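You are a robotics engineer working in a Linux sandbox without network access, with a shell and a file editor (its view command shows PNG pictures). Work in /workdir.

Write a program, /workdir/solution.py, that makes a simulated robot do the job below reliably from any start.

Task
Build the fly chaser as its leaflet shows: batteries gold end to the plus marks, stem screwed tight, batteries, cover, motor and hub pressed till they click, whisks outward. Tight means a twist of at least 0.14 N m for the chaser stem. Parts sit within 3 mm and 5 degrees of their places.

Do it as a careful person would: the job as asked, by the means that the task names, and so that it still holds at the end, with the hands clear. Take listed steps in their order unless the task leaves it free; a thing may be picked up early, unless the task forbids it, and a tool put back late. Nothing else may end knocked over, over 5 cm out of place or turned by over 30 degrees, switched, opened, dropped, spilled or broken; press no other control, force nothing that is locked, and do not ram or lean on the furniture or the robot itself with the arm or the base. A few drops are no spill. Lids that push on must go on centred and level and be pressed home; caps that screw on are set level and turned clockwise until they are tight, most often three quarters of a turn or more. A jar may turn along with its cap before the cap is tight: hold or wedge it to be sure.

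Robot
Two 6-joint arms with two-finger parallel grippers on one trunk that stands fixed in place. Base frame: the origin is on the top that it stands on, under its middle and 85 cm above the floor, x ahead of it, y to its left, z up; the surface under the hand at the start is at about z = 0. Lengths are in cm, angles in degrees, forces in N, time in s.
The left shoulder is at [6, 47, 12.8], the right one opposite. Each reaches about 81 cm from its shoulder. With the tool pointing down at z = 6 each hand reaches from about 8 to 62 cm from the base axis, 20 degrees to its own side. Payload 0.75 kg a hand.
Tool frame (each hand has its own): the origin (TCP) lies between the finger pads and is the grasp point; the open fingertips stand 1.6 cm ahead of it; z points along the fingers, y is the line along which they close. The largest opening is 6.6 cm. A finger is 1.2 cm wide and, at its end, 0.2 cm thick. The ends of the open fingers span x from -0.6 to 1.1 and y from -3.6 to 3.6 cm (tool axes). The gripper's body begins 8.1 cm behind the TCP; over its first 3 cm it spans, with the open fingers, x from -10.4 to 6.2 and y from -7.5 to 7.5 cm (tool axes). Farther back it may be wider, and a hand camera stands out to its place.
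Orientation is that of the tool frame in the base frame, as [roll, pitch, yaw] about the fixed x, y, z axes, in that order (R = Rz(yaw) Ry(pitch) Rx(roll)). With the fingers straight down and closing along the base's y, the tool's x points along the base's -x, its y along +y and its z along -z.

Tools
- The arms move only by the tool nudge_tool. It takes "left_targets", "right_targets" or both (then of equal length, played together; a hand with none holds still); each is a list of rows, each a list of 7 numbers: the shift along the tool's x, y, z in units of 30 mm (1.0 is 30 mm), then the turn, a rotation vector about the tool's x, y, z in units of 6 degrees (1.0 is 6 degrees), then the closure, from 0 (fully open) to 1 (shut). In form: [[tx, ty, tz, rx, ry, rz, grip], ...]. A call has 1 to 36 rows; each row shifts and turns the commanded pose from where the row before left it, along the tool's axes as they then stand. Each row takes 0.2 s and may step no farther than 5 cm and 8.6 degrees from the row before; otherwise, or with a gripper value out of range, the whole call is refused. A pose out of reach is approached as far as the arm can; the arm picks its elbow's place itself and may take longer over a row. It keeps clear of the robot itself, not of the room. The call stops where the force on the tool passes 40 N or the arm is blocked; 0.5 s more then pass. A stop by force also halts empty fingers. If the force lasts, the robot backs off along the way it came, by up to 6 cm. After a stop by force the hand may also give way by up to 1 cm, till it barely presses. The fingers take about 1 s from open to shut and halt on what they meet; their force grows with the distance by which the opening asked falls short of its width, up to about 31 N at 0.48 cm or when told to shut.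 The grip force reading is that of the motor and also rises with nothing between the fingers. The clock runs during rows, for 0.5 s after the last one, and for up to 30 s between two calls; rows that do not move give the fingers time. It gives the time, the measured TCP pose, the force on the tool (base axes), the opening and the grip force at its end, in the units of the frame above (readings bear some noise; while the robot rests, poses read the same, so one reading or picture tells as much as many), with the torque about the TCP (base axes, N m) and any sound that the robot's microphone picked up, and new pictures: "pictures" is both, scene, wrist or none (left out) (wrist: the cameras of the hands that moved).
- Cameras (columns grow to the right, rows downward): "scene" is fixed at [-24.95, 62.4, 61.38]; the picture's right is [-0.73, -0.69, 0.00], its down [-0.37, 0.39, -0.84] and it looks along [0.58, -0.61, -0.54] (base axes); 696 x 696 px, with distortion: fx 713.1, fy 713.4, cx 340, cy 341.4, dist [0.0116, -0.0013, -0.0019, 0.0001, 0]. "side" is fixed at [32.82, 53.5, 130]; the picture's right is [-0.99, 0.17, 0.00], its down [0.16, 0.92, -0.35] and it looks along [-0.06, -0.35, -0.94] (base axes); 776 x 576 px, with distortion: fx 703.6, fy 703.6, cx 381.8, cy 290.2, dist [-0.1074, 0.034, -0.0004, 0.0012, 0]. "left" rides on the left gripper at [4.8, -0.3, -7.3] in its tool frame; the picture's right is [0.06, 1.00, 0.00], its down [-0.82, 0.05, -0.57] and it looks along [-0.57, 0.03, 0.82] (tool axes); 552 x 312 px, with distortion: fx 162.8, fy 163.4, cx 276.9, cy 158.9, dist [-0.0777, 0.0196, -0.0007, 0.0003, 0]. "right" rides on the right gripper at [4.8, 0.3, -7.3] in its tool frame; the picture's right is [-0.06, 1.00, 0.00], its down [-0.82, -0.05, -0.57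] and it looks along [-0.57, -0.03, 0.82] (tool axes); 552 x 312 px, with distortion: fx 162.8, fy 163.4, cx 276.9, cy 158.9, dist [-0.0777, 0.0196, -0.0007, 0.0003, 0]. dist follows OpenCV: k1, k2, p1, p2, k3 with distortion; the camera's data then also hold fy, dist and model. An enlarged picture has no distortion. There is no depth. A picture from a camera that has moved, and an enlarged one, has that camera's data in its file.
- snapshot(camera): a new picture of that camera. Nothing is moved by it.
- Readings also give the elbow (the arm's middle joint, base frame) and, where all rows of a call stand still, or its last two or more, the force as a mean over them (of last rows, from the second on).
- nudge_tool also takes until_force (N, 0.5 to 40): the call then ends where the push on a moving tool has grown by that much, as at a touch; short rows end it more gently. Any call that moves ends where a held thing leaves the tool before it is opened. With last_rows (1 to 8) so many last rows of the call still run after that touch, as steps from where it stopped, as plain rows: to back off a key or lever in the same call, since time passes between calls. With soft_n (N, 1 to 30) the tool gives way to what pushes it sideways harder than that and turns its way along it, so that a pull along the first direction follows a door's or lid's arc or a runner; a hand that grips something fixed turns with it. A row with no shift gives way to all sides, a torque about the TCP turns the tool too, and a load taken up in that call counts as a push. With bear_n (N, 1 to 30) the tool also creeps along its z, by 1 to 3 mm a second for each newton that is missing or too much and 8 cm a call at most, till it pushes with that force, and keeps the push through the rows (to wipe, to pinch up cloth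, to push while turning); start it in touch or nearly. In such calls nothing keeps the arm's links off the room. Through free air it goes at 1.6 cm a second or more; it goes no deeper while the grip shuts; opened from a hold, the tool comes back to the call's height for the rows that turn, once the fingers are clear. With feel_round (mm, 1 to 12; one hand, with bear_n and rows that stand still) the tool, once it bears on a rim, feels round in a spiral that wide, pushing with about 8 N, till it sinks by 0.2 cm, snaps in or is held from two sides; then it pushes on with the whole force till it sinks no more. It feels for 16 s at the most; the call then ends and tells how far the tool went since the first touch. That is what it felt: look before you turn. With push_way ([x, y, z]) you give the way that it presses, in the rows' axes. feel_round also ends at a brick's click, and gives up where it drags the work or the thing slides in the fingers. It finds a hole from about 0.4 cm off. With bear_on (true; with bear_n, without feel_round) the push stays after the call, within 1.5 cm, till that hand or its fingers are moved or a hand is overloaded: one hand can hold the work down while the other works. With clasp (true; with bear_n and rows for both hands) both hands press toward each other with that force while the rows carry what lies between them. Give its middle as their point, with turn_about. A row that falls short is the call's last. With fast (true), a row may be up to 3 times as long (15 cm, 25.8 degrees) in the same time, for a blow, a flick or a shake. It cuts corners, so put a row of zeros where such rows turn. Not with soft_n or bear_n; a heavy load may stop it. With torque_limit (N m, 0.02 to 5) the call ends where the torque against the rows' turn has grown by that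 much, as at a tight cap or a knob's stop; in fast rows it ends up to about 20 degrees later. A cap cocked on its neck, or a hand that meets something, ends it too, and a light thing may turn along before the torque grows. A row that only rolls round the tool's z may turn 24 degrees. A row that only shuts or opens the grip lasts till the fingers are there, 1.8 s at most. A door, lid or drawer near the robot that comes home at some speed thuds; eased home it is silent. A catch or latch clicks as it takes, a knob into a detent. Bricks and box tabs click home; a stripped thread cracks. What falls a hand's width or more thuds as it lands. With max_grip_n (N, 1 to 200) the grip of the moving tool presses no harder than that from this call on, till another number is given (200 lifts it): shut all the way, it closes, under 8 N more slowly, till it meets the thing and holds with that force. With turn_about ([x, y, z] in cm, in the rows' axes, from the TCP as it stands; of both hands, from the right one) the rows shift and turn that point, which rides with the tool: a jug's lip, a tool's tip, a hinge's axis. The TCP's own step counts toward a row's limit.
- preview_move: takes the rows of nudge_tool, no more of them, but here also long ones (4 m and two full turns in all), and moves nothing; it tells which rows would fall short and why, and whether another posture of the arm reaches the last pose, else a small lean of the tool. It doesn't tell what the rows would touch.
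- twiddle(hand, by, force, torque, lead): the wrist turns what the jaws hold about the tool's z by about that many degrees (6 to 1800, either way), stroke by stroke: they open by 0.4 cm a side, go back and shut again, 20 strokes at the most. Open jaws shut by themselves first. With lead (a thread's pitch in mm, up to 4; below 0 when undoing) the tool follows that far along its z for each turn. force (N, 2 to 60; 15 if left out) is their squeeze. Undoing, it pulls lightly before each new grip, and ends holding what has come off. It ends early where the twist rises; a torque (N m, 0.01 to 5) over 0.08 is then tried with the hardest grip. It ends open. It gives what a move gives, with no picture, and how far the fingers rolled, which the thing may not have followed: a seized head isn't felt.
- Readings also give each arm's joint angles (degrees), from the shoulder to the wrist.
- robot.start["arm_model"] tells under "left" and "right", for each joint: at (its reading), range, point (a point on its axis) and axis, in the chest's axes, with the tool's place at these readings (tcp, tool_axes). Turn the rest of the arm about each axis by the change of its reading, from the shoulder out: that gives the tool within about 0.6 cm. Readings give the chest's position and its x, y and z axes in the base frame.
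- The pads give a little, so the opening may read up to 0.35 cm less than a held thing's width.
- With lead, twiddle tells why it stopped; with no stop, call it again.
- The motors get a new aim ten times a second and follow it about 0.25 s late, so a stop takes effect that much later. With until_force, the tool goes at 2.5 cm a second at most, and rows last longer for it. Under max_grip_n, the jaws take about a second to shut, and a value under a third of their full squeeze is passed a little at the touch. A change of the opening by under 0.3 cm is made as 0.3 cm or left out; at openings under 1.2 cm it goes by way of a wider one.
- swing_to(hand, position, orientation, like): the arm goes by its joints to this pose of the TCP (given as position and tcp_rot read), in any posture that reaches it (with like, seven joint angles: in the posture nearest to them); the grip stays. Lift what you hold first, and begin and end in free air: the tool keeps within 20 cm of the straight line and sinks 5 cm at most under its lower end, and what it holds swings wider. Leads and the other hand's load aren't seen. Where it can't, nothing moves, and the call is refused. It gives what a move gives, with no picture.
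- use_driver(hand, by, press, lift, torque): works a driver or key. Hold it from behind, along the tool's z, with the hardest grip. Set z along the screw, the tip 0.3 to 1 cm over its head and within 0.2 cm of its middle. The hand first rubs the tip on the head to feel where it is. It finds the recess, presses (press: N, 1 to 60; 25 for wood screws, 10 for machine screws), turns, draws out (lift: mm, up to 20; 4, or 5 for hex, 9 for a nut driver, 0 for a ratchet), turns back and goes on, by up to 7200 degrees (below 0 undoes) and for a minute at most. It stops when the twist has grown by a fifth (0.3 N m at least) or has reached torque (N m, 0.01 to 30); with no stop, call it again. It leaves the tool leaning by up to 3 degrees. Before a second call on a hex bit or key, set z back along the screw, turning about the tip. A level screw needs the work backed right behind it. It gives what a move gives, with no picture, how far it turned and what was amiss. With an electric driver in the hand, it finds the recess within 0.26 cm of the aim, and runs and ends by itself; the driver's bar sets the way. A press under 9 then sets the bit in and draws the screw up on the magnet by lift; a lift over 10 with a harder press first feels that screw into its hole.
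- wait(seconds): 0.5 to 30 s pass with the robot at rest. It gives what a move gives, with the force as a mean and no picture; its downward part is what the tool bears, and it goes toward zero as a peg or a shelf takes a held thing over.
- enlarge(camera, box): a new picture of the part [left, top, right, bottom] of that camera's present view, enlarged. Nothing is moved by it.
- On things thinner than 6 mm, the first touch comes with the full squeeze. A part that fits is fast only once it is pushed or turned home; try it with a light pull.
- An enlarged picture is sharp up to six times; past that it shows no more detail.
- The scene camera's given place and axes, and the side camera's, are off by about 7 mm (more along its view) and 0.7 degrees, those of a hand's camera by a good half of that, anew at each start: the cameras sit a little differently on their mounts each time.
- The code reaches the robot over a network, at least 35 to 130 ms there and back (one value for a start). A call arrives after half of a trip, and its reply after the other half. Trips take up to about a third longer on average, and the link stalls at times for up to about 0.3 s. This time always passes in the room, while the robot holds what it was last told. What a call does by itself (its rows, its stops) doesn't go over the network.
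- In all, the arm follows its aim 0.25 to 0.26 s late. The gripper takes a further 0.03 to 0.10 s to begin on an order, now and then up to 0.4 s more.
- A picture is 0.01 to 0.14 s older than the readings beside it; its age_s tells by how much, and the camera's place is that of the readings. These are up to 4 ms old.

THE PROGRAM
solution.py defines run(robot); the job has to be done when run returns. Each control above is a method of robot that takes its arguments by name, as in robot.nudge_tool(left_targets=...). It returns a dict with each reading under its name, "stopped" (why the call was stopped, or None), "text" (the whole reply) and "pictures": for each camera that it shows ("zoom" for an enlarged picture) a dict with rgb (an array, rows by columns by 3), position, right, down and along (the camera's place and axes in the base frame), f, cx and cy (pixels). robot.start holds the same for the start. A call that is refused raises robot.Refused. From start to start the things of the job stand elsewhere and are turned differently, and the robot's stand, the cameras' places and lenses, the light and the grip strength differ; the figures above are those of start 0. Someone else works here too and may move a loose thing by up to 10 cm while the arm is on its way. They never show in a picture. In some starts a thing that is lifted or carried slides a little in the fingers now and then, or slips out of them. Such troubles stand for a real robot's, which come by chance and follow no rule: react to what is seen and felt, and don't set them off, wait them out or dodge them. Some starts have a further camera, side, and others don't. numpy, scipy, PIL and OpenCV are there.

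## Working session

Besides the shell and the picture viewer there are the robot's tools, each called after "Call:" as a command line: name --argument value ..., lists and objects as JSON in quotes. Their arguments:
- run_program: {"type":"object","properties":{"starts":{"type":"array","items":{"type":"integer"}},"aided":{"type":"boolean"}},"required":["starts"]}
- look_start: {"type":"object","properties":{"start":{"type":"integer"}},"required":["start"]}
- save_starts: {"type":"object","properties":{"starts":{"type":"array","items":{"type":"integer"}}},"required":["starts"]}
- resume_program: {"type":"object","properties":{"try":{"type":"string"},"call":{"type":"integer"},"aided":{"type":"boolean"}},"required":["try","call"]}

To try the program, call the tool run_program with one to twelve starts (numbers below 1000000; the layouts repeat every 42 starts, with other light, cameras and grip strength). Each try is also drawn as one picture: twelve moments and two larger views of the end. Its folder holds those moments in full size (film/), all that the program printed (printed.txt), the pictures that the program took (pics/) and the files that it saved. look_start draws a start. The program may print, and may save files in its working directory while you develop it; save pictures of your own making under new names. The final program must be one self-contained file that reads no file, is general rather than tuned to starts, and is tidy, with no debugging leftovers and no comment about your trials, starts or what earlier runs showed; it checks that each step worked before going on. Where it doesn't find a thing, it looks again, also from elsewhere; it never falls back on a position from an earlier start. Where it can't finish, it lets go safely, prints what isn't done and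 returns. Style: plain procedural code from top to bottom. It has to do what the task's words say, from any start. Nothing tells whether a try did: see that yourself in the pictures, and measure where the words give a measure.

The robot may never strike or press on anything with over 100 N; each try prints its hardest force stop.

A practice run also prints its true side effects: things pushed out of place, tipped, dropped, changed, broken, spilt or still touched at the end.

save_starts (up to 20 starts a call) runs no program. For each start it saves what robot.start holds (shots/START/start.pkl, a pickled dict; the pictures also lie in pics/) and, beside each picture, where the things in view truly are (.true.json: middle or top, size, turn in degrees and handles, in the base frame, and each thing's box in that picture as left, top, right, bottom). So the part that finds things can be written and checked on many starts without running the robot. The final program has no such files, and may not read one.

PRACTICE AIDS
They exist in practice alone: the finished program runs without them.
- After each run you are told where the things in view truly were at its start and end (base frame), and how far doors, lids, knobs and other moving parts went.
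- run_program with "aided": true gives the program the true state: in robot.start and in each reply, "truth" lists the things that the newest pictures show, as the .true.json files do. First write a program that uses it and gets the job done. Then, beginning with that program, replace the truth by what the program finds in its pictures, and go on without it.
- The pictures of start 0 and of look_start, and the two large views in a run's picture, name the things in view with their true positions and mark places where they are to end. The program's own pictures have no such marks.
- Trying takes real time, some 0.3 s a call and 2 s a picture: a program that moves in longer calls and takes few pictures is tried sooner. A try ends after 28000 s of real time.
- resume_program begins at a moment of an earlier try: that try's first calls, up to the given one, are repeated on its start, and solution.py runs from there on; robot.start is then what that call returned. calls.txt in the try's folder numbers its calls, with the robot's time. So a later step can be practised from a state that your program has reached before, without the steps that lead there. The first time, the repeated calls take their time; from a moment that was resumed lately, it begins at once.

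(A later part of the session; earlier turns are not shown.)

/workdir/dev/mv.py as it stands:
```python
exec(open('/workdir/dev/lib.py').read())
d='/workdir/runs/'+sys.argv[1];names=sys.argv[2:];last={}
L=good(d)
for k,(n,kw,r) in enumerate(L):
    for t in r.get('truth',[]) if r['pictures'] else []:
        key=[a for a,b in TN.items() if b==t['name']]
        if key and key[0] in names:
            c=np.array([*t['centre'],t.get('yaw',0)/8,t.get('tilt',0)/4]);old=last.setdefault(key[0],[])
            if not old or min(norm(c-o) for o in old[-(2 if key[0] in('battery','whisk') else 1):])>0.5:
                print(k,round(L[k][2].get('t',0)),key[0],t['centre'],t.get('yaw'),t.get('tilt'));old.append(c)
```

```bash
cd /workdir; cat src/j_hold.py
```

```text
# ---------------------------------------------------------------------------
# Taking and holding parts
# ---------------------------------------------------------------------------

def holder():
    return next((hand for hand in HANDS if state[hand]['held'] is not None), None)


def free_hand(point):
    """The empty hand that is nearest to a point."""
    return min(HANDS, key=lambda hand: (state[hand]['held'] is not None, norm(SHOULDER[hand] - point)))


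def chaser():
    """The base and what sits on it."""
    return [body for body in state['things'] if body['name'] == 'base' or body.get('trust')]


def put(body, T):
    """Gives a thing a new pose.  The pieces of the chaser move together, but motor and hub turn only what is on them."""
    change, slide = T @ inv(body['T']), shift(T[:3, 3] - body['T'][:3, 3])
    level = body['T'][2, 3] if body['name'] in ('motor', 'hub') else -np.inf
    for piece in chaser() if any(body is piece for piece in chaser()) else [body]:
        piece['T'] = (change if piece['T'][2, 3] >= level else slide) @ piece['T']


def two_views(hand, body, steepness=(40, 85), most_hidden=0.35):
    """Close-ups of a part from two sides, and not along it if it is long."""
    spans, views = np.ptp(body['shape']['points'], axis=0), []
    length = body['T'][:3, spans.argmax()] if spans.max() > 2.5 * np.median(spans) else None
    grip(hand, FULL_OPENING)
    for _ in range(2):
        views.append(look_at(hand, skin_of(body), solid_things(body), views, np.add((12, 18), 0.6 * spans.max()),
                             steepness, 2.2, length, most_hidden))
    return views


def best_fit(views, body, poses, doubt, reach, stands_for=None):
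    """Fits a body from where it is thought to be and from other poses, and keeps the best.  Returns how well that matches."""
    trials = [dict(body, T=T) for T in [body['T'], *poses]]
    for trial, step in product(trials, (reach, 7)):
        trial['match'] = refine(views, trial, step, doubt, stands_for)
    body.update(max(trials, key=lambda trial: merit(trial) + 0.08 * abs(trial['proof']) * (trial is trials[0])))
    return body['match']


def likeliest(found):
    return [T for _, T in sorted(found, key=lambda guess: -guess[0])[:3]]


def askew(views, shape, poses, heights):
    """The likeliest of these poses, each of which may lie a little aside and at these heights."""
    return likeliest(search(views, shape, poses, np.vstack([disc_of(1.5, 0.3) + z * Z for z in heights]), 0.2))


def fit_lying(views, body):
    """A copy of a part that is fitted to close-ups, or None if it does not show.

    It may lie level, be cocked in its seat or be propped up on something.  Only its handle tells which way up the
    cover is, and without it any white card looks much like it."""
    name, part = body['name'], dict(body)
    lying = find_near(views, name, middle_of(body), 2.0, PARTS[name]['rests'], body)
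    poses = [lying['T']] if lying else []
    if body.get('trust'):
        cocked = [body['T'] @ turn(by) for by in product((-10, 0, 10), range(-24, 25, 8), (-10, 0, 10))]
        poses += askew(views, body['shape'], cocked, (-0.5, 0, 0.5, 1))
    if best_fit(views, part, poses, (0.5, 5), 14, body) < 0.65 and not body.get('trust'):
        middle = shift(middle_of(part))
        tipped = [middle @ turn(by) @ inv(middle) @ part['T'] for by in product(*[range(-24, 25, 12)] * 2, [0])]
        best_fit(views, part, askew(views, body['shape'], tipped, np.arange(-2, 2.1, 0.5)), (0.5, 5), 14, body)
    if name == 'cover' and not body.get('trust'):
        flipped = dict(part, T=part['T'] @ shift(2.31 * Z) @ turn(180 * X))
        best_fit(views, flipped, [], (0.5, 5), 14, body)
        part = max(part, flipped, key=lambda trial: merit(trial) * (1 + 0.02 * trial['T'][2, 2]))
    note('lying', part['match'])  # debug
    return part if part['match'] > (0.4 if name != 'cover' else 0.45 if part['T'][2, 2] > 0.5 else 0.55) else None


def inspect(body, target):
    """Looks at a part closely and finds its pose afresh, and those of its neighbours, the target's last.  False if it is not there."""
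    hand, board = free_hand(middle_of(body)), named('board')[0]
    park(OTHER[hand])
    views = two_views(hand, body)
    part = fit_lying(views, body)
    if part is None:
        return False
    note(vs(part))  # debug
    skin, slide = carried(part['T'], part['shape']['skin']), shift(*(part['T'] - body['T'])[:2, 3], 0)
    body['T'] = part['T']
    for other in things_but(body, *chaser()) + [target]:
        trial, poses = dict(other), [slide @ other['T']] if body.get('trust') and other is target else []
        if other['name'] in (*PARTS, 'board') and clearance(skin, [other]).min() < 3:
            if best_fit(views, trial, poses, (0.25, 0.02 if other is board else 1), 12, other) > 0.45 and trial['seen'] > 50:
                note('  by', other['name'], trial['match'], gap(other['T'], trial['T']))  # debug
                put(other, trial['T'])
    body['T'] = part['T']
    lowest = min(corners_of(body), key=lambda corner: corner[2])
    level = min(board['T'][2, 3], lowest[2] - BOARD_Z * lies_over('board', lowest, 0.5))
    board['T'][2, 3] = named('table')[0]['T'][2, 3] = np.clip(level, -0.5, 0.5)
    return True


def fit_held(hand, views, leeway, pivots, wary):
    """Finds how a part sits in the fingers; it may have slid between them or pivoted about their tips.

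    A round part is taken not to have spun.  False if it does not show; where the part seems to have moved far,
    it has to match better by a wary amount."""
    body, T = state[hand]['held'], tool(hand)
    part, pinch = dict(body), T @ shift(0.2, 0, 1.2)
    poses = [pinch @ turn(pivot * Y) @ inv(pinch) @ body['T'] for pivot in range(-pivots, pivots + 1, 5)]
    poses = likeliest(search(views, body['shape'], poses, disc_of(2.0, 0.2, (T[:3, 0], T[:3, 2])), 0.15 + leeway / 2))
    match = best_fit(views, part, poses, (np.add((0.2, 0, 0.2), leeway), (3, 5, 3), T[:3, :3]), 20, body)
    spin = body['shape']['spin']
    part['T'] = part['T'] @ turn(spin * (rotvec(inv(part['T']) @ body['T']) @ spin))
    note('held', match, gap(inv(T) @ body['T'], inv(T) @ part['T']))  # debug
    shows = match > 0.32 + wary * ramp(norm(skin_of(part) - skin_of(body)).max(), 0.5, 2)
    if shows:
        body.update(T=part['T'], in_hand=inv(T) @ part['T'])
    return shows


def measure_from_aside(hand):
    """Finds how a part sits in the fingers with the camera of the other hand."""
    body = state[hand]['held']
    if not fit_held(hand, two_views(OTHER[hand], body, (-20, 85), 0.6), 0.4, 90, 0.08):
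        raise Trouble(f"the {body['name']} does not show in the fingers")


def measure_held(hand):
    """Finds how a part sits in the fingers, with the hand's own camera if that shows it."""
    skin = skin_of(state[hand]['held'])
    near = norm(skin - tool(hand)[:3, 3]) < 6
    if not fit_held(hand, [close_up(hand, points, 1.5) for points in ([skin] if near.all() else [skin[near], skin])], 0.1, 40, 0.3):
        measure_from_aside(hand)
        park(OTHER[hand])


def clear_posture(hand, T, away, near=None):
    """The posture with most room about it that the tool comes to from a pose by a straight and free way."""
    joints, fars = joints_for(hand, T, near), np.arange(2, 13)
    postures = joints_for(hand, np.array([shift(far * away) @ T for far in fars]), joints)
    postures = postures[np.cumprod((joint_room(postures) > 1) & (abs(postures - joints).max(1) < 60)) > 0]
    if not len(postures):
        raise NoWay('the place is out of reach')
    room = clearance(arm_balls(hand, postures, tool_balls(hand)), obstacles(hand))
    rest, fars = room[:, FINGERS:].min(1), fars[:len(room)]
    free = np.cumprod((rest > 0.8) | (np.diff(rest, prepend=rest[0]) > -0.05)) > 0
    return postures[np.argmax((np.minimum(room.min(1), 2.2) - 0.03 * fars - 0.4 * np.maximum(BACK_OFF - fars, 0))[free])]


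def approach(hand, T, away):
    """Travels to where the tool can glide to a pose against a way."""
    travel(hand, clear_posture(hand, T, away))


def withdraw(hand, away):
    """Glides along a way till the arm has room about it."""
    with suppress(NoWay):
        glide(hand, tool_at(hand, clear_posture(hand, tool(hand), away, posture(hand))), 1.0)


def reach_for(body, plan):
    """Brings a hand to a grasp, having checked on the way in that the part is where it was seen.  Returns the pose aimed at."""
    hand, T = plan['hand'], body['T'] @ plan['reach']
    state['tried'].append(T)
    grip(hand, plan['open'])
    approach(hand, T, -T[:3, 2])
    glide(hand, T @ shift(-3.2 * Z))
    skin, check = skin_of(body), dict(body)
    view = close_up(hand, skin[norm(skin - T[:3, 3]) < 7], 1.2)
    for reach in (24, 8):
        match = refine([view], check, reach, (0.2, 1.5), body)
    note('hover', match, check['seen'], gap(body['T'], check['T']))  # debug
    change, sight = gap(T, check['T'] @ plan['reach']), unit((T - view['T'])[:3, 3])
    change[:3] += sight * (np.clip(change[:3] @ sight, -0.3, 0.3) - change[:3] @ sight)
    change[3:] /= max(norm(change[3:]) / 2.5, 1)
    if match < 0.34 or norm(change[:3]) > 0.8:
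        raise Trouble(f"the {body['name']} is not where it was seen")
    T = moved(T, change)
    settle(hand, T @ shift(-1.8 * Z))
    if creep(hand, T, 1.5 * Z, T[:3, 2], 0.12, 2.2, 4) > 0.4:
        raise Trouble(f"the fingers do not get at the {body['name']}")
    return T


def take(body, plan):
    hand, T = plan['hand'], reach_for(body, plan)
    in_hand = shift(gap(np.eye(4), inv(tool(hand)) @ T)[:3] * [1, 0, 1]) @ inv(plan['grasp'])
    grip(hand, 0)
    note('shut', opening(hand), state['reading'][hand + '_grip_force'])  # debug
    if not 0.96 * plan['width'] - 0.33 < opening(hand) < plan['width'] + 0.3:
        grip(hand, plan['open'])
        raise Trouble(f"the fingers missed the {body['name']}")
    state['tried'].pop()
    state[OTHER[hand]]['held'], state[hand]['held'], state['clicks'] = None, body, 0
    body.update(T=tool(hand) @ in_hand, in_hand=in_hand, width=plan['width'], seats=plan['seats'], tries=0)


def let_go(hand, spare=0.9):
    """Opens the fingers a little and draws them back."""
    state[hand]['held'] = None
    grip(hand, opening(hand) + spare)
    withdraw(hand, -tool(hand)[:3, 2])


def way_up(hand):
    """Straight up, unless a slant keeps the gripper's body from rubbing along something."""
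    ways = unit([(x, y, 1.5) for x, y in product((0, -1, 1), repeat=2)])
    poses = np.array([[shift(far * way) @ tool(hand) for far in (1, 2, 4)] for way in ways])
    return ways[np.argmax(clearance(carried(poses, HAND_BALLS), obstacles(hand), 1).min(2).mean(1) + 2 * ways[:, 2])]


def pick_up(body, goals):
    plan = choose_pick(body, goals)
    if np.isinf(plan['cost']):
        raise NoWay(f"no grasp brings the {body['name']} to its place")
    note('plan', plan['hand'], plan['way'], plan['cost'], plan['grasp'][:3, 3], (body['T'] @ plan['reach'])[:3, 2], plan['width'], plan['open'] - plan['width'], 'lean' * (not np.allclose(plan['grasp'], plan['reach'])))  # debug
    park(OTHER[plan['hand']])
    take(body, plan)
    withdraw(plan['hand'], way_up(plan['hand']))


def hand_over(giver, meeting):
    """The other hand looks at the held part and takes it, and the giver draws back."""
    taker, body = OTHER[giver], state[giver]['held']
    note('meet', meeting['cost'], meeting['grasp'][:3, 3], meeting['grasp'][:3, 2])  # debug
    park(taker)
    travel(giver, meeting['posture'])
    planned = body['in_hand'] @ meeting['grasp']
    for measure in (measure_held, measure_from_aside):
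        measure(giver)
        change = gap(planned, body['in_hand'] @ meeting['grasp'])
        T, bodies = (body['T'] @ meeting['grasp'])[None], things_but(body) + [arm_body(giver)]
        far = norm(change[:3]) > 0.6 or norm(change[3:]) > 6
        if far and np.isinf(work_costs(taker, T, -T[:, :3, 2], meeting['open'], bodies, 0.3)[0]):
            raise Trouble(f"the {body['name']} has slid in the fingers")
    take(body, meeting)
    let_go(giver, 1.3)
    park(giver)


def hold_of(hand):
    body = state[hand]['held']
    return dict(hand=hand, grasp=inv(body['in_hand']), width=body['width'], seats=body['seats'])


def lay_down(hand, place=None):
    """Lays the held part on a place, or on any free one."""
    body = state[hand]['held']
    if place is None:
        place = cheapest(lay_places(hold_of(hand), body)).get('place')
    if place is None:
        raise NoWay(f"there is no place to lay the {body['name']} down")
    note('lay', place[:3, 3], place[:3, 2])  # debug
    park(OTHER[hand])
    approach(hand, place @ inv(body['in_hand']), Z)
    try:
        measure_held(hand)
    except Trouble:
        if holder() is None:
            raise
    T = place @ inv(body['in_hand'])
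    settle(hand, shift(1.2 * Z) @ T)
    creep(hand, shift(-0.3 * Z) @ T, 1.5 * Z, -Z, 1, 1.0, 2)
    let_go(hand)
```

```bash
cd /workdir; cat dev/lib.py; cat dev/full.py dev/chk.py dev/sum.sh; ls runs | tail -15; ls runs/068_start4799 | head -30
```

```text
"""dev helpers: loads the src modules"""
import glob,pickle,json,time,sys,os
for _f in sorted(glob.glob('/workdir/src/*.py')): exec(compile(open(_f).read(),_f,'exec'))
np.set_printoptions(precision=2,suppress=True,linewidth=200)
def heading(v): return np.degrees(np.arctan2(v[1], v[0]))
_s=open('/workdir/dev/shapes_p.py').read()
exec(_s[_s.index('def mkview'):])
ALL=pickle.load(open('/workdir/dev/truth.pkl','rb'))
def undist(p):
    K=np.array([[p['f'],0,p['cx']],[0,p['fy'],p['cy']],[0,0,1]]);K2=K.copy();K2[1,1]=p['f']
    return {**p,'rgb':cv2.undistort(p['rgb'],K,np.array(p['dist']),None,K2)}
def start(s): return pickle.load(open(f'/workdir/shots/{s}/start.pkl','rb'))
def crop(v,P,r,n=480):
    px,d=project(v,P);k=n/2/(r*v['f']/d)
    M=np.array([[k,0,n/2-k*px[0]],[0,k,n/2-k*px[1]]])
    return dict(v,rgb=cv2.warpAffine(v['rgb'],M,(n,n),flags=cv2.INTER_CUBIC),f=v['f']*k,c=v['c']*k+M[:,2])
def rd_tool(h,r): return pose(Rotation.from_euler('xyz',r[h+'_tcp_rot'],degrees=True).as_matrix(),r[h+'_position'])
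def rd_q(h,r): return np.delete(r[h+'_joint angles'],2)
def tr(things,name): return [t for t in things if t['name']==name]
def room_from_truth(th):
    B=[make_body('table',np.eye(4)),make_body('trunk',np.eye(4))]
    for n,k in(('board','small parts board'),('leaflet','fly chaser leaflet'),('scale','market dial scale')):
        for t in tr(th,k):B.append(make_body(n,pose(rot((t['yaw']+90)*Z),[*t['centre'][:2],0])))
    B.append(make_body('printer',B[2]['T']@shift(26.1,41,0)))
    for t in tr(th,'chaser stem'):B.append(make_body('stem',shift(*t['centre'][:2],.8)))
    for t in tr(th,'fly chaser base'):B.append(make_body('base',pose(rot(t['yaw']*Z),[*t['centre'][:2],.8])))
    for t in tr(th,'battery cover'):B.append(make_body('cover',pose(rot(t['yaw']*Z),[*t['centre'][:2],.8])))
    return B
def plot(series,xl,yl,w=300,h=220,grid=(1,.5),line=False):
    im=np.full((h,w,3),255,np.uint8);f=lambda x,y:(int((x-xl[0])/(xl[1]-xl[0])*w),int(h-(y-yl[0])/(yl[1]-yl[0])*h))
    for x in np.arange(np.ceil(xl[0]/grid[0]),xl[1]/grid[0])*grid[0]:cv2.line(im,f(x,yl[0]),f(x,yl[1]),(120,)*3 if x==0 else(220,)*3)
    for y in np.arange(np.ceil(yl[0]/grid[1]),yl[1]/grid[1])*grid[1]:cv2.line(im,f(xl[0],y),f(xl[1],y),(120,)*3 if y==0 else(220,)*3)
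    for (xs,ys),c in zip(series,[(255,0,0),(0,0,255),(0,160,0),(0,160,200),(200,0,200),(0,0,0)]*9):
        P=[f(x,y) for x,y in zip(xs,ys) if np.isfinite(x+y)]
        for p in P:cv2.circle(im,p,2,c,-1)
        if line and P:cv2.polylines(im,[np.array(P)],False,c)
    return cv2.rectangle(im,(0,0),(w-1,h-1),(0,0,0))
def pack(v): return {**{k:v[k] for k in('hand','joints','f','c','T')},'rgb':v['rgb'].round().clip(0,255).astype(np.uint8),'opening':float(2*v['hiders'][0]['shape']['points'][:,1][v['hiders'][0]['shape']['points'][:,1]>=0].min())}
def unpack(v):
    v=dict(v,rgb=v['rgb'].astype(np.float32));v['hiders']=[dict(shape=make_shape(finger_solids(v['opening'],HIDDEN)),T=v['T']@inv(state[v['hand']]['mount']))];v['maps']={};v['open']=sight_map(v,[]);return v
def bgr(v): return v['rgb'][...,::-1].clip(0,255).astype(np.uint8)
def truth_of(s):
    A=ALL[s%42];return A
def offline(D):
    class R: pass
    r=R();r.start=dict(pictures=D['start']);begin(r)
    for h in HANDS: state[h]['mount']=state[h]['seat']=D['seat'][h]
TN=dict(base='fly chaser base',battery='chaser battery',cover='battery cover',stem='chaser stem',motor='motor head',hub='red rotor hub',whisk='pink fly whisk',board='small parts board',leaflet='fly chaser leaflet',scale='market dial scale')
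def versus(b,th,off=(0,0,0)):
    c=middle_of(b)-off;t=min(tr(th,TN[b['name']]),key=lambda t:norm(c-t['centre']));R=b['T'][:3,:3]
    yaw=heading(R[:,2] if b['name']=='motor' else R[:,0])
    return f"{b['name']:8s} m{b['match']:.2f} d{c-t['centre']} yaw {(yaw-t['yaw']+180)%360-180:.0f} tilt {angle(R[:,2],Z):.0f}/{t['tilt']}"
class Rec:
    """records the replies"""
    def __init__(s,robot,n0=0):
        s.r=robot;s.start=robot.start;s.Refused=robot.Refused;s.n=n0;s.k=0;s.f=None;s.known=robot.start.get('truth',[]);s.put(('start',{},robot.start))
    def put(s,e):
        if s.f is None or s.f.tell()>30e6:s.f=open(f'rec{s.k or ""}.pkl','wb');s.k+=1
        pickle.dump(e,s.f);s.f.flush()
    def __getattr__(s,name):
        if name[0]=='_':raise AttributeError(name)
        def c(**k):
            s.n+=1
            try:r=getattr(s.r,name)(**k)
            except s.Refused as e:
                s.n-=1;s.put((name,k,str(e)));raise
            if r['pictures']:s.known=r.get('truth',[])
            s.put((name,k,{**r,'pictures':{a:{**b,'rgb':cv2.imencode('.png',b['rgb'],[cv2.IMWRITE_PNG_COMPRESSION,1])[1]} for a,b in r['pictures'].items()}}));return r
        return c
def records(d):
    L=[]
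    for p in sorted(glob.glob(d+'/rec*.pkl')):
        f=open(p,'rb')
        while True:
            try:L.append(pickle.load(f))
            except EOFError:break
    return L
def vs(b):
    th=[t for t in getattr(state['robot'],'known',[]) if t['name']==TN[b['name']]]
    return versus(dict(b,shape=SHAPES[b['name']],match=b.get('match',0)),th) if th else f"{b['name']} m{b.get('match',0):.2f}"
class Diverged(BaseException):pass
class Replay:
    class Refused(Exception):pass
    def __init__(s,d,n=0):
        s.L=records(d);s.start=s.L[0][2];s.n=n
    def __getattr__(s,name):
        if name[0]=='_':raise AttributeError(name)
        def c(**k):
            s.n+=1
            if s.n>=len(s.L) or s.L[s.n][0]!=name:raise Diverged(f'call {s.n}: {name} vs {s.L[s.n][0] if s.n<len(s.L) else None}')
            r=s.L[s.n][2]
            if isinstance(r,str):raise s.Refused(r)
            return {**r,'pictures':{a:{**b,'rgb':cv2.imdecode(b['rgb'],-1)} for a,b in r['pictures'].items()}}
        return c
def layout(d=None): return ALL[int((d or os.getcwd()).split('start')[-1])%42]
def save_state(label):
    n=state['robot'].n
    pickle.dump(dict({k:v for k,v in state.items() if k!='robot'},start=state['robot'].start),open(f'ck_{n:04d}_{label}.pkl','wb'))
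def load_state(robot,path):
    S=pickle.load(open(path,'rb'));start=S.pop('start');state.clear();state.update(dict(clicks=0,tried=[],latched=S.get('clicks',0)*(not path.endswith('home.pkl'))+sum(b['name'] in CLICKING for b in S['things'] if b.get('fixed'))),**S,robot=robot)
    for h in HANDS:state[h].setdefault('came_from',None)
    for b in state['things']:
        if b.get('fixed') or b.pop('entered',0):b['trust']=2
        if 'T' in b:b['T']=pose(Rotation.from_matrix(b['T'][:3,:3]).as_matrix(),b['T'][:3,3])
    robot.start=start
    for b in state['things']:
        if b['name'] in SHAPES:b['shape']=SHAPES[b['name']]
def resume(robot,path):
    n=int(os.path.basename(path).split('_')[1]);r=Rec(robot,n);now=robot.start;load_state(r,path if path[0]=='/' else '/workdir/runs/'+path)
    state['reading']=now if 'left_position' in now else state['reading']
def F(h): return state['reading'][h+'_force']
def sound(r):
    return [l for l in r['text'].split('\n') if any(w in l.lower() for w in('sound','heard','click','thud','crack'))]
def strain(h):
    q=read_joints(h);c=state[h]['command'];r=state['reading']
    W=np.r_[np.array(r.get(h+'_mean force',r[h+'_force']))/100,np.radians(r[h+'_ft_torque'])]
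    return f"F{np.round(W[:3]*100)} defl{None if c is None else q-c+sag(h,q)} tau{np.degrees(jacobian(h,q).T@W)}"
_nd=[0]
def dump(views,lines):
    ims=[]
    for v in views:
        im=bgr(v).copy()
        for vv,b,l in lines:
            if vv is v:
                w=pull(v,b,l,1.2)[1];px=project(v,apply(b['T'],l['local']))[0]
                for p,ww in zip(px,w):cv2.circle(im,tuple(np.rint(p*16).astype(int)),18,(0,255,0) if ww>.4 else (255,0,255),-1,cv2.LINE_AA,4)
        ims.append(im)
    _nd[0]+=1;mont(ims,len(ims),f"fit{getattr(state['robot'],'n',0):04d}_{_nd[0]:03d}.jpg",640)
def extra(r): return {k:v for k,v in r.items() if not k.startswith(('left','right','chest')) and k not in('text','t','truth','pictures','stops so far') and v}
def truth(name): return [(t['centre'],t['yaw'],t['tilt']) for t in getattr(state['robot'],'known',[]) if t['name']==TN[name]]
def verdict():
    with suppress(Exception):
        th=state['robot'].snapshot(camera='scene').get('truth',[])
        note('END',*[f"{n}{t['centre']}/{t['yaw']:.0f}/{t['tilt']}" for n in('base','cover','stem','motor','hub','whisk') for t in tr(th,TN[n])])
def offline_state(path):
    class R: Refused=KeyError;n=0
    load_state(R(),glob.glob('/workdir/runs/'+path)[0])
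trace=[]
_log=[None]
def note(*a):
    if _log[0] is None:_log[0]=open('log.txt','w') if '/runs/' in os.getcwd() else sys.stdout
    print(getattr(state.get('robot'),'n',''),*[round(float(x),2) if isinstance(x,(float,np.floating)) else x for x in a],file=_log[0],flush=True)
def extra(r): return {k:(v[:90] if isinstance(v,str) else v) for k,v in r.items() if not k.startswith(('left','right','chest','stopped ')) and k not in('text','t','truth','pictures','stops so far') and v}
DRAW=[False]

run_job=run
def go_on(robot,pat):
    """continues the job from a checkpoint"""
    resume(robot,glob.glob('/workdir/runs/'+pat)[0])
    done=[b['name'] for b in state['things'] if b.get('fixed')]
    try:
        for name,seat in STEPS:
            if name in done:done.remove(name)
            else:mount(name,seat);press_popped()
    except Trouble as e:print('gave up',e)
    back_out()
    for h in HANDS:park(h)
    verdict()
def view_at(L,n):
    """the view of recorded call n (L without refusals), by the present calibration"""
    k=n
    while 'left_position' not in L[k][2]:k-=1
    state['reading']=L[k][2];hand=L[n][1]['camera'];shot=L[n][2]['pictures']['zoom']
    view = dict(hand=hand, joints=read_joints(hand), f=shot['f'], c=np.array([shot['cx'], shot['cy']]),
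                rgb=cv2.GaussianBlur(cv2.imdecode(shot['rgb'],-1).astype(np.float32), (0, 0), 0.7), maps={},
                hiders=[dict(shape=make_shape(finger_solids(opening(hand), HIDDEN))), hand_shape(OTHER[hand])])
    return dict(place_view(view), open=sight_map(view, []))
def good(d): return [e for e in records(d) if not isinstance(e[2],str)]
def stock_views(d):
    """the views that take_stock found the parts in; the state is that at the end of it, without the parts"""
    offline_state(d+'/ck_*_stock.pkl');n=int(glob.glob('/workdir/runs/'+d+'/ck_*_stock.pkl')[0].split('ck_')[1][:4])
    L=good('/workdir/runs/'+d);V=[]
    for k in range(1,n+1):
        if L[k][0]=='enlarge':
            b=L[k][1]['box']
            if b[2]-b[0] in(300,552) and b[1]==0:V.append(view_at(L,k))
    state['things']=[b for b in state['things'] if b['name'] not in JOINTS]
    return V,L
exec(open('/workdir/dev/lib.py').read())
def run(robot): run_job(Rec(robot))
"""rigid fit of the end middles to the finished chaser; input lines: start; base; whisk; whisk; battery; battery; cover; stem; motor; hub (x y z each)"""
import sys,numpy as np
from scipy.spatial.transform import Rotation as R
np.set_printoptions(precision=2,suppress=True,linewidth=200)
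N=np.array([(0,0,2.9),(-3,1.61,4.1),(-3,-1.61,4.1),(-3,0,4.98),(4.68,0,10.08),(4.68,0,18.27),(4.68,0,20.7)])
for l in sys.stdin:
    if not l.strip():continue
    s,*v=l.split(';');v=np.array([[float(x) for x in p.replace(',',' ').split()] for p in v])
    best=None
    for o in((0,3,4,5,6,7,8),(0,4,3,5,6,7,8)):
        P=v[list(o)];r,e=R.align_vectors(P-P.mean(0),N-N.mean(0))
        if best is None or e<best[0]:best=e,r,P
    e,r,P=best;res=r.inv().apply(P-P.mean(0))-(N-N.mean(0));W=r.inv().apply(v[1:3]-v[8])
    print(s,'tilt %.1f'%np.degrees(np.arccos(r.apply([0,0,1])[2])),'off mm',(np.linalg.norm(res,axis=1)*10).round(1),'whisks radius',np.hypot(*W[:,:2].T),'droop deg',np.degrees((0.99-W[:,2])/6.6).round(1))
#!/bin/bash
cd /workdir/runs
for d in $1*; do echo "== $d"; grep 'TROUBLE\|END\|HOME' $d/log.txt | cut -c1-330 | sed 's/HOME \([a-z]*\).*/\1/; s/TROUBLE/!/' | tr '\n' ';'; echo; done
066_start6763
067_start4282
067_start4305
067_start4326
067_start4370
067_start4415
067_start4461
067_start4504
067_start4548
068_start4662
068_start4707
068_start4752
068_start4799
068_start4843
068_start4887
calls.txt
ck_0147_stock.pkl
ck_0173_battery.pkl
ck_0229_battery.pkl
ck_0239_battery_home.pkl
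ck_0264_battery.pkl
ck_0345_battery.pkl
ck_0432_battery.pkl
ck_0486_battery.pkl
ck_0540_battery.pkl
ck_0593_battery.pkl
ck_0632_battery.pkl
ck_0665_battery.pkl
ck_0672_battery_home.pkl
ck_0789_cover.pkl
ck_0852_cover.pkl
ck_0861_cover_home.pkl
ck_0887_stem.pkl
ck_0927_stem.pkl
ck_1014_stem.pkl
ck_1022_stem_home.pkl
ck_1049_motor.pkl
ck_1093_motor.pkl
ck_1135_motor.pkl
ck_1142_motor_home.pkl
ck_1169_hub.pkl
ck_1344_hub.pkl
ck_1385_hub.pkl
ck_1421_hub.pkl
ck_1428_hub_home.pkl
```

```bash
cd /workdir; awk '$1>=239 && $1<=790' runs/068_start4799/log.txt | cut -c1-260 | grep -v '^[0-9]* *by\|creep' | head -150
```

```text
239 lying 0.59
239 battery  m0.59 d[ 0.24 -0.26  0.09] yaw -1 tilt 11/55
239 misfit [0.05 0.04 0.02] 0.85
239 HOME battery [([22.2, 35.2, 1.5], -114.0, 11), ([24.0, 2.3, 4.1], 58.0, 55)]
247 lying 0.88
247 battery  m0.88 d[ 0.23 -0.33  0.24] yaw -1 tilt 1/11
247 misfit [26.61 16.19 -2.5 ] 171.57
247 plan left direct 17.47 [-0.2   0.    1.08] [ 0.01  0.01 -1.  ] 1.44 1.8 
252 hover 0.86 127 [ 0.01 -0.06  0.06  0.62 -0.29 -0.25]
263 shut 1.29 33.2
266 held 0.87 [-0.01  0.01  0.   -0.    0.49 -0.16]
266 carry left direct 0.82
267 DROP battery [25.73 24.67 10.13]
269 TROUBLE the battery slipped out of the fingers
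279 chaser 0.51 [-0.07  0.03 -0.02  0.28 -0.3  -0.48]
319 board 0.71 [ 0.11  0.2  -0.18  0.19  0.09 -0.03]
319 found whisk[42. 27.  2.]0.69 whisk[32. 27.  3.]0.63 hub[ 30. -22.   2.]0.76 cover[ 29. -10.   3.]0.62 stem[38. -9.  8.]0.55 motor[ 46. -26.   2.]0.84 battery[26. 25.  2.]0.60
328 lying 0.83
328 battery  m0.83 d[ 0.18 -0.35  0.21] yaw -1 tilt 0/12
328 misfit [19.85  7.8  -2.57] 122.94
328 plan left handover 21.51 [0.   0.2  1.38] [ 0.01 -0.   -1.  ] 5.0 1.6 
333 hover 0.65 119 [ 0.06  0.08  0.1  -0.01 -0.1   0.62]
344 shut 4.96 33.2
347 held 0.69 [ 0.01  0.01  0.02  0.09 -0.   -0.14]
347 carry left handover 13.78
347 meet 13.78 [ 0.2  -0.78  0.08] [ 0.    0.99 -0.1 ]
348 swing_to {'stopped': 'stopped (left hand): the held thing left the tool; the commanded pose is now the measured '}
348 TROUBLE the battery slipped out of the fingers
356 chaser 0.48 [-0.   -0.06 -0.05  0.1   0.24  0.03]
397 board 0.7 [-0.04  0.28 -0.04  0.13  0.05 -0.17]
397 found whisk[42. 27.  2.]0.69 whisk[32. 27.  3.]0.63 hub[ 30. -22.   2.]0.76 cover[ 29. -10.   3.]0.62 stem[38. -9.  8.]0.55 motor[ 46. -26.   2.]0.84 battery[44.  3.  1.]0.78
407 lying 0.89
407 battery  m0.89 d[ 0.18 -0.39  0.15] yaw -0 tilt 14/144
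407 misfit [ 12.06 -19.76  -2.54] 119.08
407 plan left direct 13.51 [0.35 0.   1.27] [ 0.17 -0.01 -0.99] 1.44 1.8 
413 hover 0.84 110 [-0.06  0.01  0.09  0.    0.63 -0.13]
431 shut 1.29 33.3
434 held 0.68 [-0.09  0.   -0.3  -0.05  0.07 -0.11]
434 carry left direct 13.27
437 held 0.76 [ 0.01 -0.01  0.01  0.06 -0.02  0.13]
440 cmp 0.57 0.83 held [-0.01 -0.    0.01  0.03 -0.01  0.08] on [ 0.08 -0.01  0.05 -0.1  -0.18  0.  ]
446 cmp 0.71 0.74 held [-0.03  0.    0.04  0.01 -0.15  0.01] on [-0.02 -0.03  0.02 -0.36 -0.07 -0.04]
450 cmp 0.68 0.77 held [ 0.   -0.    0.    0.01 -0.25  0.02] on [-0.    0.   -0.   -0.03  0.21  0.1 ]
463 cmp 0.5 0.7 held [-0.02  0.01  0.02 -0.06 -0.24 -0.13] on [-0.01 -0.02 -0.03  0.16 -0.14 -0.17]
463 misfit [-0.2  -0.04  0.7 ] 0.99
468 push [ 0.44  0.29 -0.71  0.6   1.54  2.48] [-3.4 -2.7 13.6]
471 push [ 0.48  0.32 -0.67  0.29  2.93  3.68] [-5.3 -6.2 14.7]
474 push [ 0.49  0.3  -0.66 -0.31  4.2   4.79] [ -5.4 -10.7  19.1]
477 push [ 0.44  0.21 -0.66 -0.92  5.4   5.69] [ -8.9 -11.8  21.3]
480 push [ 0.3   0.03 -0.65 -1.71  7.29  7.51] [ -8.3 -15.3  27.2]
483 push [ 0.22 -0.11 -0.63 -2.22  7.8   8.36] [-10.5 -12.3  29.6]
484 nudge_tool {'stopped': 'stopped in row 3 (left hand): the force on the tool passed its limit at 45 N (the readings'}
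495 lying 0.6
495 battery  m0.60 d[ 0.16 -0.31  0.16] yaw -1 tilt 17/146
495 misfit [0.14 0.01 0.12] 0.31
495 top right 1.58 0.6 [ 0.04  0.07 -1.  ]
503 hover 0.57 103 [-0.1   0.24  0.2   1.42 -0.94 -0.07]
526 push [ 0.1  -0.23 -1.11 -0.09 -0.08 -0.1 ] [0.4 2.8 9.4]
529 push [ 0.11 -0.24 -1.11 -0.17  0.14 -0.25] [ 0.8  1.8 11.4]
532 push [ 0.11 -0.23 -1.11  0.    0.17 -0.19] [ 2.6  6.7 14.3]
534 push [ 0.17 -0.17 -1.09  0.25  0.09 -0.22] [ 1.5  8.6 17.2]
535 push [ 0.18 -0.16 -1.09  0.28 -0.01 -0.17] [-1.5 -2.8 17.7]
536 push [ 0.2  -0.16 -1.09  0.26 -0.19 -0.25] [ 2.3 10.6 26.5]
537 push [ 0.21 -0.15 -1.09  0.27 -0.21 -0.16] [ 1.4  9.1 29.4]
538 push [ 0.22 -0.15 -1.07  0.29 -0.19 -0.18] [ 1.6  9.  33.4]
539 nudge_tool {'stopped': 'stopped in row 3 (right hand): the force on the tool passed its limit at 40 N (the reading'}
550 lying 0.58
550 battery  m0.58 d[ 0.13 -0.25  0.03] yaw -1 tilt 5/146
550 misfit [ 0.03  0.1  -0.01] 0.84
550 top right 0.57 0.6 [ 0.04  0.07 -1.  ]
558 hover 0.54 104 [-0.04  0.29  0.26  2.03 -1.37  0.24]
578 push [ 0.14 -0.11 -1.09  0.02 -0.02 -0.04] [-1.4 -2.3  5.2]
579 push [ 0.21 -0.07 -0.9   0.19 -0.06 -0.1 ] [-0.4 -0.6  8.3]
580 push [ 0.19 -0.07 -0.89  0.17  0.04 -0.15] [-2.  -6.8  9.1]
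581 push [ 0.2  -0.07 -0.89  0.14 -0.04 -0.1 ] [ 1.1  3.2 16. ]
582 push [ 0.21 -0.07 -0.89  0.21 -0.06 -0.1 ] [-0.4 -2.6 17.4]
583 push [ 0.21 -0.07 -0.89  0.18 -0.05 -0.11] [ 1.   3.9 22.9]
584 push [ 0.22 -0.07 -0.89  0.08 -0.03 -0.12] [-1.4 -3.5 23.8]
587 push [ 0.23 -0.07 -0.89  0.1  -0.04 -0.13] [-2.4 -7.9 27. ]
590 push [ 0.25 -0.08 -0.88  0.09 -0.04 -0.15] [-0.3  5.1 37.3]
591 push [ 0.27 -0.1  -0.91  0.03 -0.04 -0.17] [-2.  -5.4 35.8]
592 nudge_tool {'stopped': 'stopped in row 3 (right hand): the force on the tool passed its limit at 44 N (the reading'}
603 lying 0.6
603 battery  m0.60 d[ 0.13 -0.26  0.06] yaw -1 tilt 1/146
603 misfit [0.02 0.1  0.02] 1.32
603 top left 0.99 0.6 [-0.04 -0.06 -1.  ]
608 hover 0.61 102 [-0.01 -0.05  0.22 -5.49  3.6  -1.09]
627 push [ 0.19 -0.02 -0.85  0.3  -0.32 -0.2 ] [-0.8  1.9  8.4]
630 push [ 0.19 -0.02 -0.85  0.32 -0.1  -0.05] [-2.1  3.2 23. ]
631 nudge_tool {'stopped': 'stopped in row 1 (left hand): the force on the tool passed its limit at 41 N (the readings'}
639 lying 0.54
639 battery  m0.54 d[ 0.15 -0.26  0.08] yaw -1 tilt 1/146
639 misfit [0.04 0.08 0.05] 1.17
639 top left 0.09 0.6 [ 0.04  0.07 -1.  ]
644 hover 0.76 92 [-0.06 -0.11  0.15  1.84 -1.2  -0.22]
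657 push [ 0.06  0.01 -0.93  0.32 -0.03  0.04] [ 1.2 -3.4  6.4]
660 push [ 0.18 -0.01 -0.84  0.2  -0.16  0.1 ] [-0.1  1.9 18.8]
663 push [ 0.17 -0.02 -0.85  0.06  0.09  0.22] [-1.2  1.8 34.2]
664 nudge_tool {'stopped': 'stopped in row 1 (left hand): the force on the tool passed its limit at 42 N (the readings'}
672 lying 0.58
672 battery  m0.58 d[ 0.16 -0.29  0.07] yaw -1 tilt 10/146
672 misfit [0.02 0.06 0.03] 0.82
672 HOME battery [([21.3, 4.0, 4.1], 57.0, 146), ([24.3, 2.7, 4.1], 57.0, 55)]
679 lying 0.57
679 battery  m0.57 d[ 0.13 -0.27  0.03] yaw -1 tilt 0/146
679 top left 1.22 0.6 [-0.04 -0.06 -1.  ]
684 hover 0.61 99 [ 0.1   0.02  0.17 -0.4   0.27  0.14]
698 push [ 0.21  0.   -0.9   0.18 -0.02  0.26] [-1.9  6.   6.2]
701 push [ 0.27 -0.03 -0.83 -0.03 -0.    0.41] [-3.8  5.4  8.9]
704 push [ 0.29 -0.04 -0.82 -0.17  0.26  0.79] [-1.7  0.1 10.5]
707 push [ 0.28 -0.06 -0.83 -0.37  0.56  1.19] [-2.4 -2.9 14.1]
710 push [ 0.34 -0.11 -0.81 -0.6   0.65  1.41] [-1.5 -2.8 16.3]
713 push [ 0.34 -0.13 -0.81 -0.82  1.17  1.9 ] [-0.7 -5.4 21.1]
716 push [ 0.34 -0.14 -0.81 -0.83  1.38  2.05] [-0.6 -7.1 26.2]
717 push [ 0.34 -0.15 -0.81 -0.87  1.36  2.05] [-1.3 -7.1 29.6]
718 push [ 0.34 -0.17 -0.81 -0.91  1.43  2.12] [  1.2 -11.8  33.7]
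719 push [ 0.33 -0.19 -0.8  -0.88  1.46  2.1 ] [  0.  -10.6  37.4]
720 nudge_tool {'stopped': 'stopped in row 3 (left hand): the force on the tool passed its limit at 40 N (the readings'}
728 lying 0.64
728 battery  m0.64 d[ 0.21 -0.28  0.09] yaw -1 tilt 0/55
728 top left 0.43 0.6 [ 0.04  0.06 -1.  ]
733 hover 0.76 96 [-0.05 -0.13  0.19  1.12 -0.76  0.29]
749 push [-0.04  0.   -1.13  0.3   0.19  0.1 ] [ 1.9 -5.4 11.6]
750 push [-0.04 -0.01 -1.13  0.34  0.2   0.1 ] [ 1.3 -6.3 15.1]
751 push [-0.03 -0.   -1.13  0.56  0.27  0.14] [-0.7  0.6 16.4]
752 push [-0.02 -0.01 -1.13  0.57  0.27  0.14] [-0.2 -0.7 19.9]
753 push [-0.02 -0.01 -1.14  0.67  0.19  0.06] [ 0.  -3.7 25.1]
754 push [-0.02 -0.02 -1.14  0.71  0.2   0.07] [ 2.  -8.8 28.5]
755 push [-0.02 -0.02 -1.14  0.75  0.21  0.07] [ 2.7 -7.3 31.4]
756 push [-0.01 -0.02 -1.13  0.76  0.13  0.01] [ 0.  -0.4 33.5]
757 push [-0.01 -0.02 -1.13  0.78  0.13  0.01] [ 0.3 -2.  35.7]
758 nudge_tool {'stopped': 'stopped in row 3 (left hand): the force on the tool passed its limit at 42 N (the readings'}
770 lying 0.71
770 cover    m0.71 d[-0.16 -0.11 -0.03] yaw -0 tilt 1/0
770 misfit [ -6.97 -12.57  -2.18] 89.2
770 plan right direct 0.26 [0.2  0.   4.13] [-0.   -0.01 -1.  ] 1.32 1.8 
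776 hover 0.75 135 [ 0.06 -0.01  0.09  0.52  0.26  0.16]
788 shut 1.29 32.7
```

```bash
cd /workdir; python3 dev/mv.py 068_start4799 base battery | cut -c1-220 | head -60; cat runs/068_start4799/printed.txt | head -40
```

```text
0 0 base [24.3, 5.7, 2.9] 57.0 0
0 0 battery [22.2, 35.2, 1.5] -114.0 11
0 0 battery [19.1, 24.9, 0.7] -86.0 56
175 0 battery [19.1, 24.9, 5.8] -86.0 56
178 0 battery [22.2, 35.2, 1.5] -114.0 11
178 0 battery [24.1, 2.6, 10.6] 58.0 57
181 0 battery [23.7, 2.4, 7.2] 57.0 56
186 0 battery [22.2, 35.2, 1.5] -114.0 11
190 0 battery [24.1, 2.3, 6.3] 58.0 55
217 0 battery [24.1, 2.3, 4.8] 58.0 54
218 0 battery [22.2, 35.2, 1.5] -114.0 11
236 0 battery [24.0, 2.3, 4.1] 58.0 55
266 0 battery [22.3, 35.2, 6.8] -115.0 13
276 0 battery [25.7, 25.0, 1.5] -180.0 12
276 0 battery [24.0, 2.3, 4.1] 58.0 55
347 0 battery [25.7, 25.0, 6.8] 180.0 11
353 0 battery [44.4, 3.3, 1.3] 177.0 144
353 0 battery [24.0, 2.3, 4.1] 58.0 55
434 0 battery [44.5, 3.3, 6.2] 177.0 144
437 0 battery [21.2, 4.0, 10.5] 57.0 135
437 0 battery [24.0, 2.3, 4.1] 58.0 55
440 0 battery [21.3, 3.9, 7.5] 57.0 134
449 0 battery [21.3, 3.9, 6.5] 57.0 134
449 0 battery [24.0, 2.3, 4.1] 58.0 55
462 0 battery [21.2, 3.8, 4.8] 57.0 134
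492 0 base [24.6, 6.1, 2.9] 56.0 0
492 0 battery [21.4, 4.1, 4.1] 57.0 146
492 0 battery [24.3, 2.7, 4.1] 57.0 55
battery: the battery slipped out of the fingers
battery: the battery slipped out of the fingers
A part was pressed hard, but its click was not heard.
hub: the hub slipped out of the fingers
hub: the left camera finds no free view
hub: the left camera finds no free view
hub: the left camera finds no free view
hub: the left camera finds no free view
```

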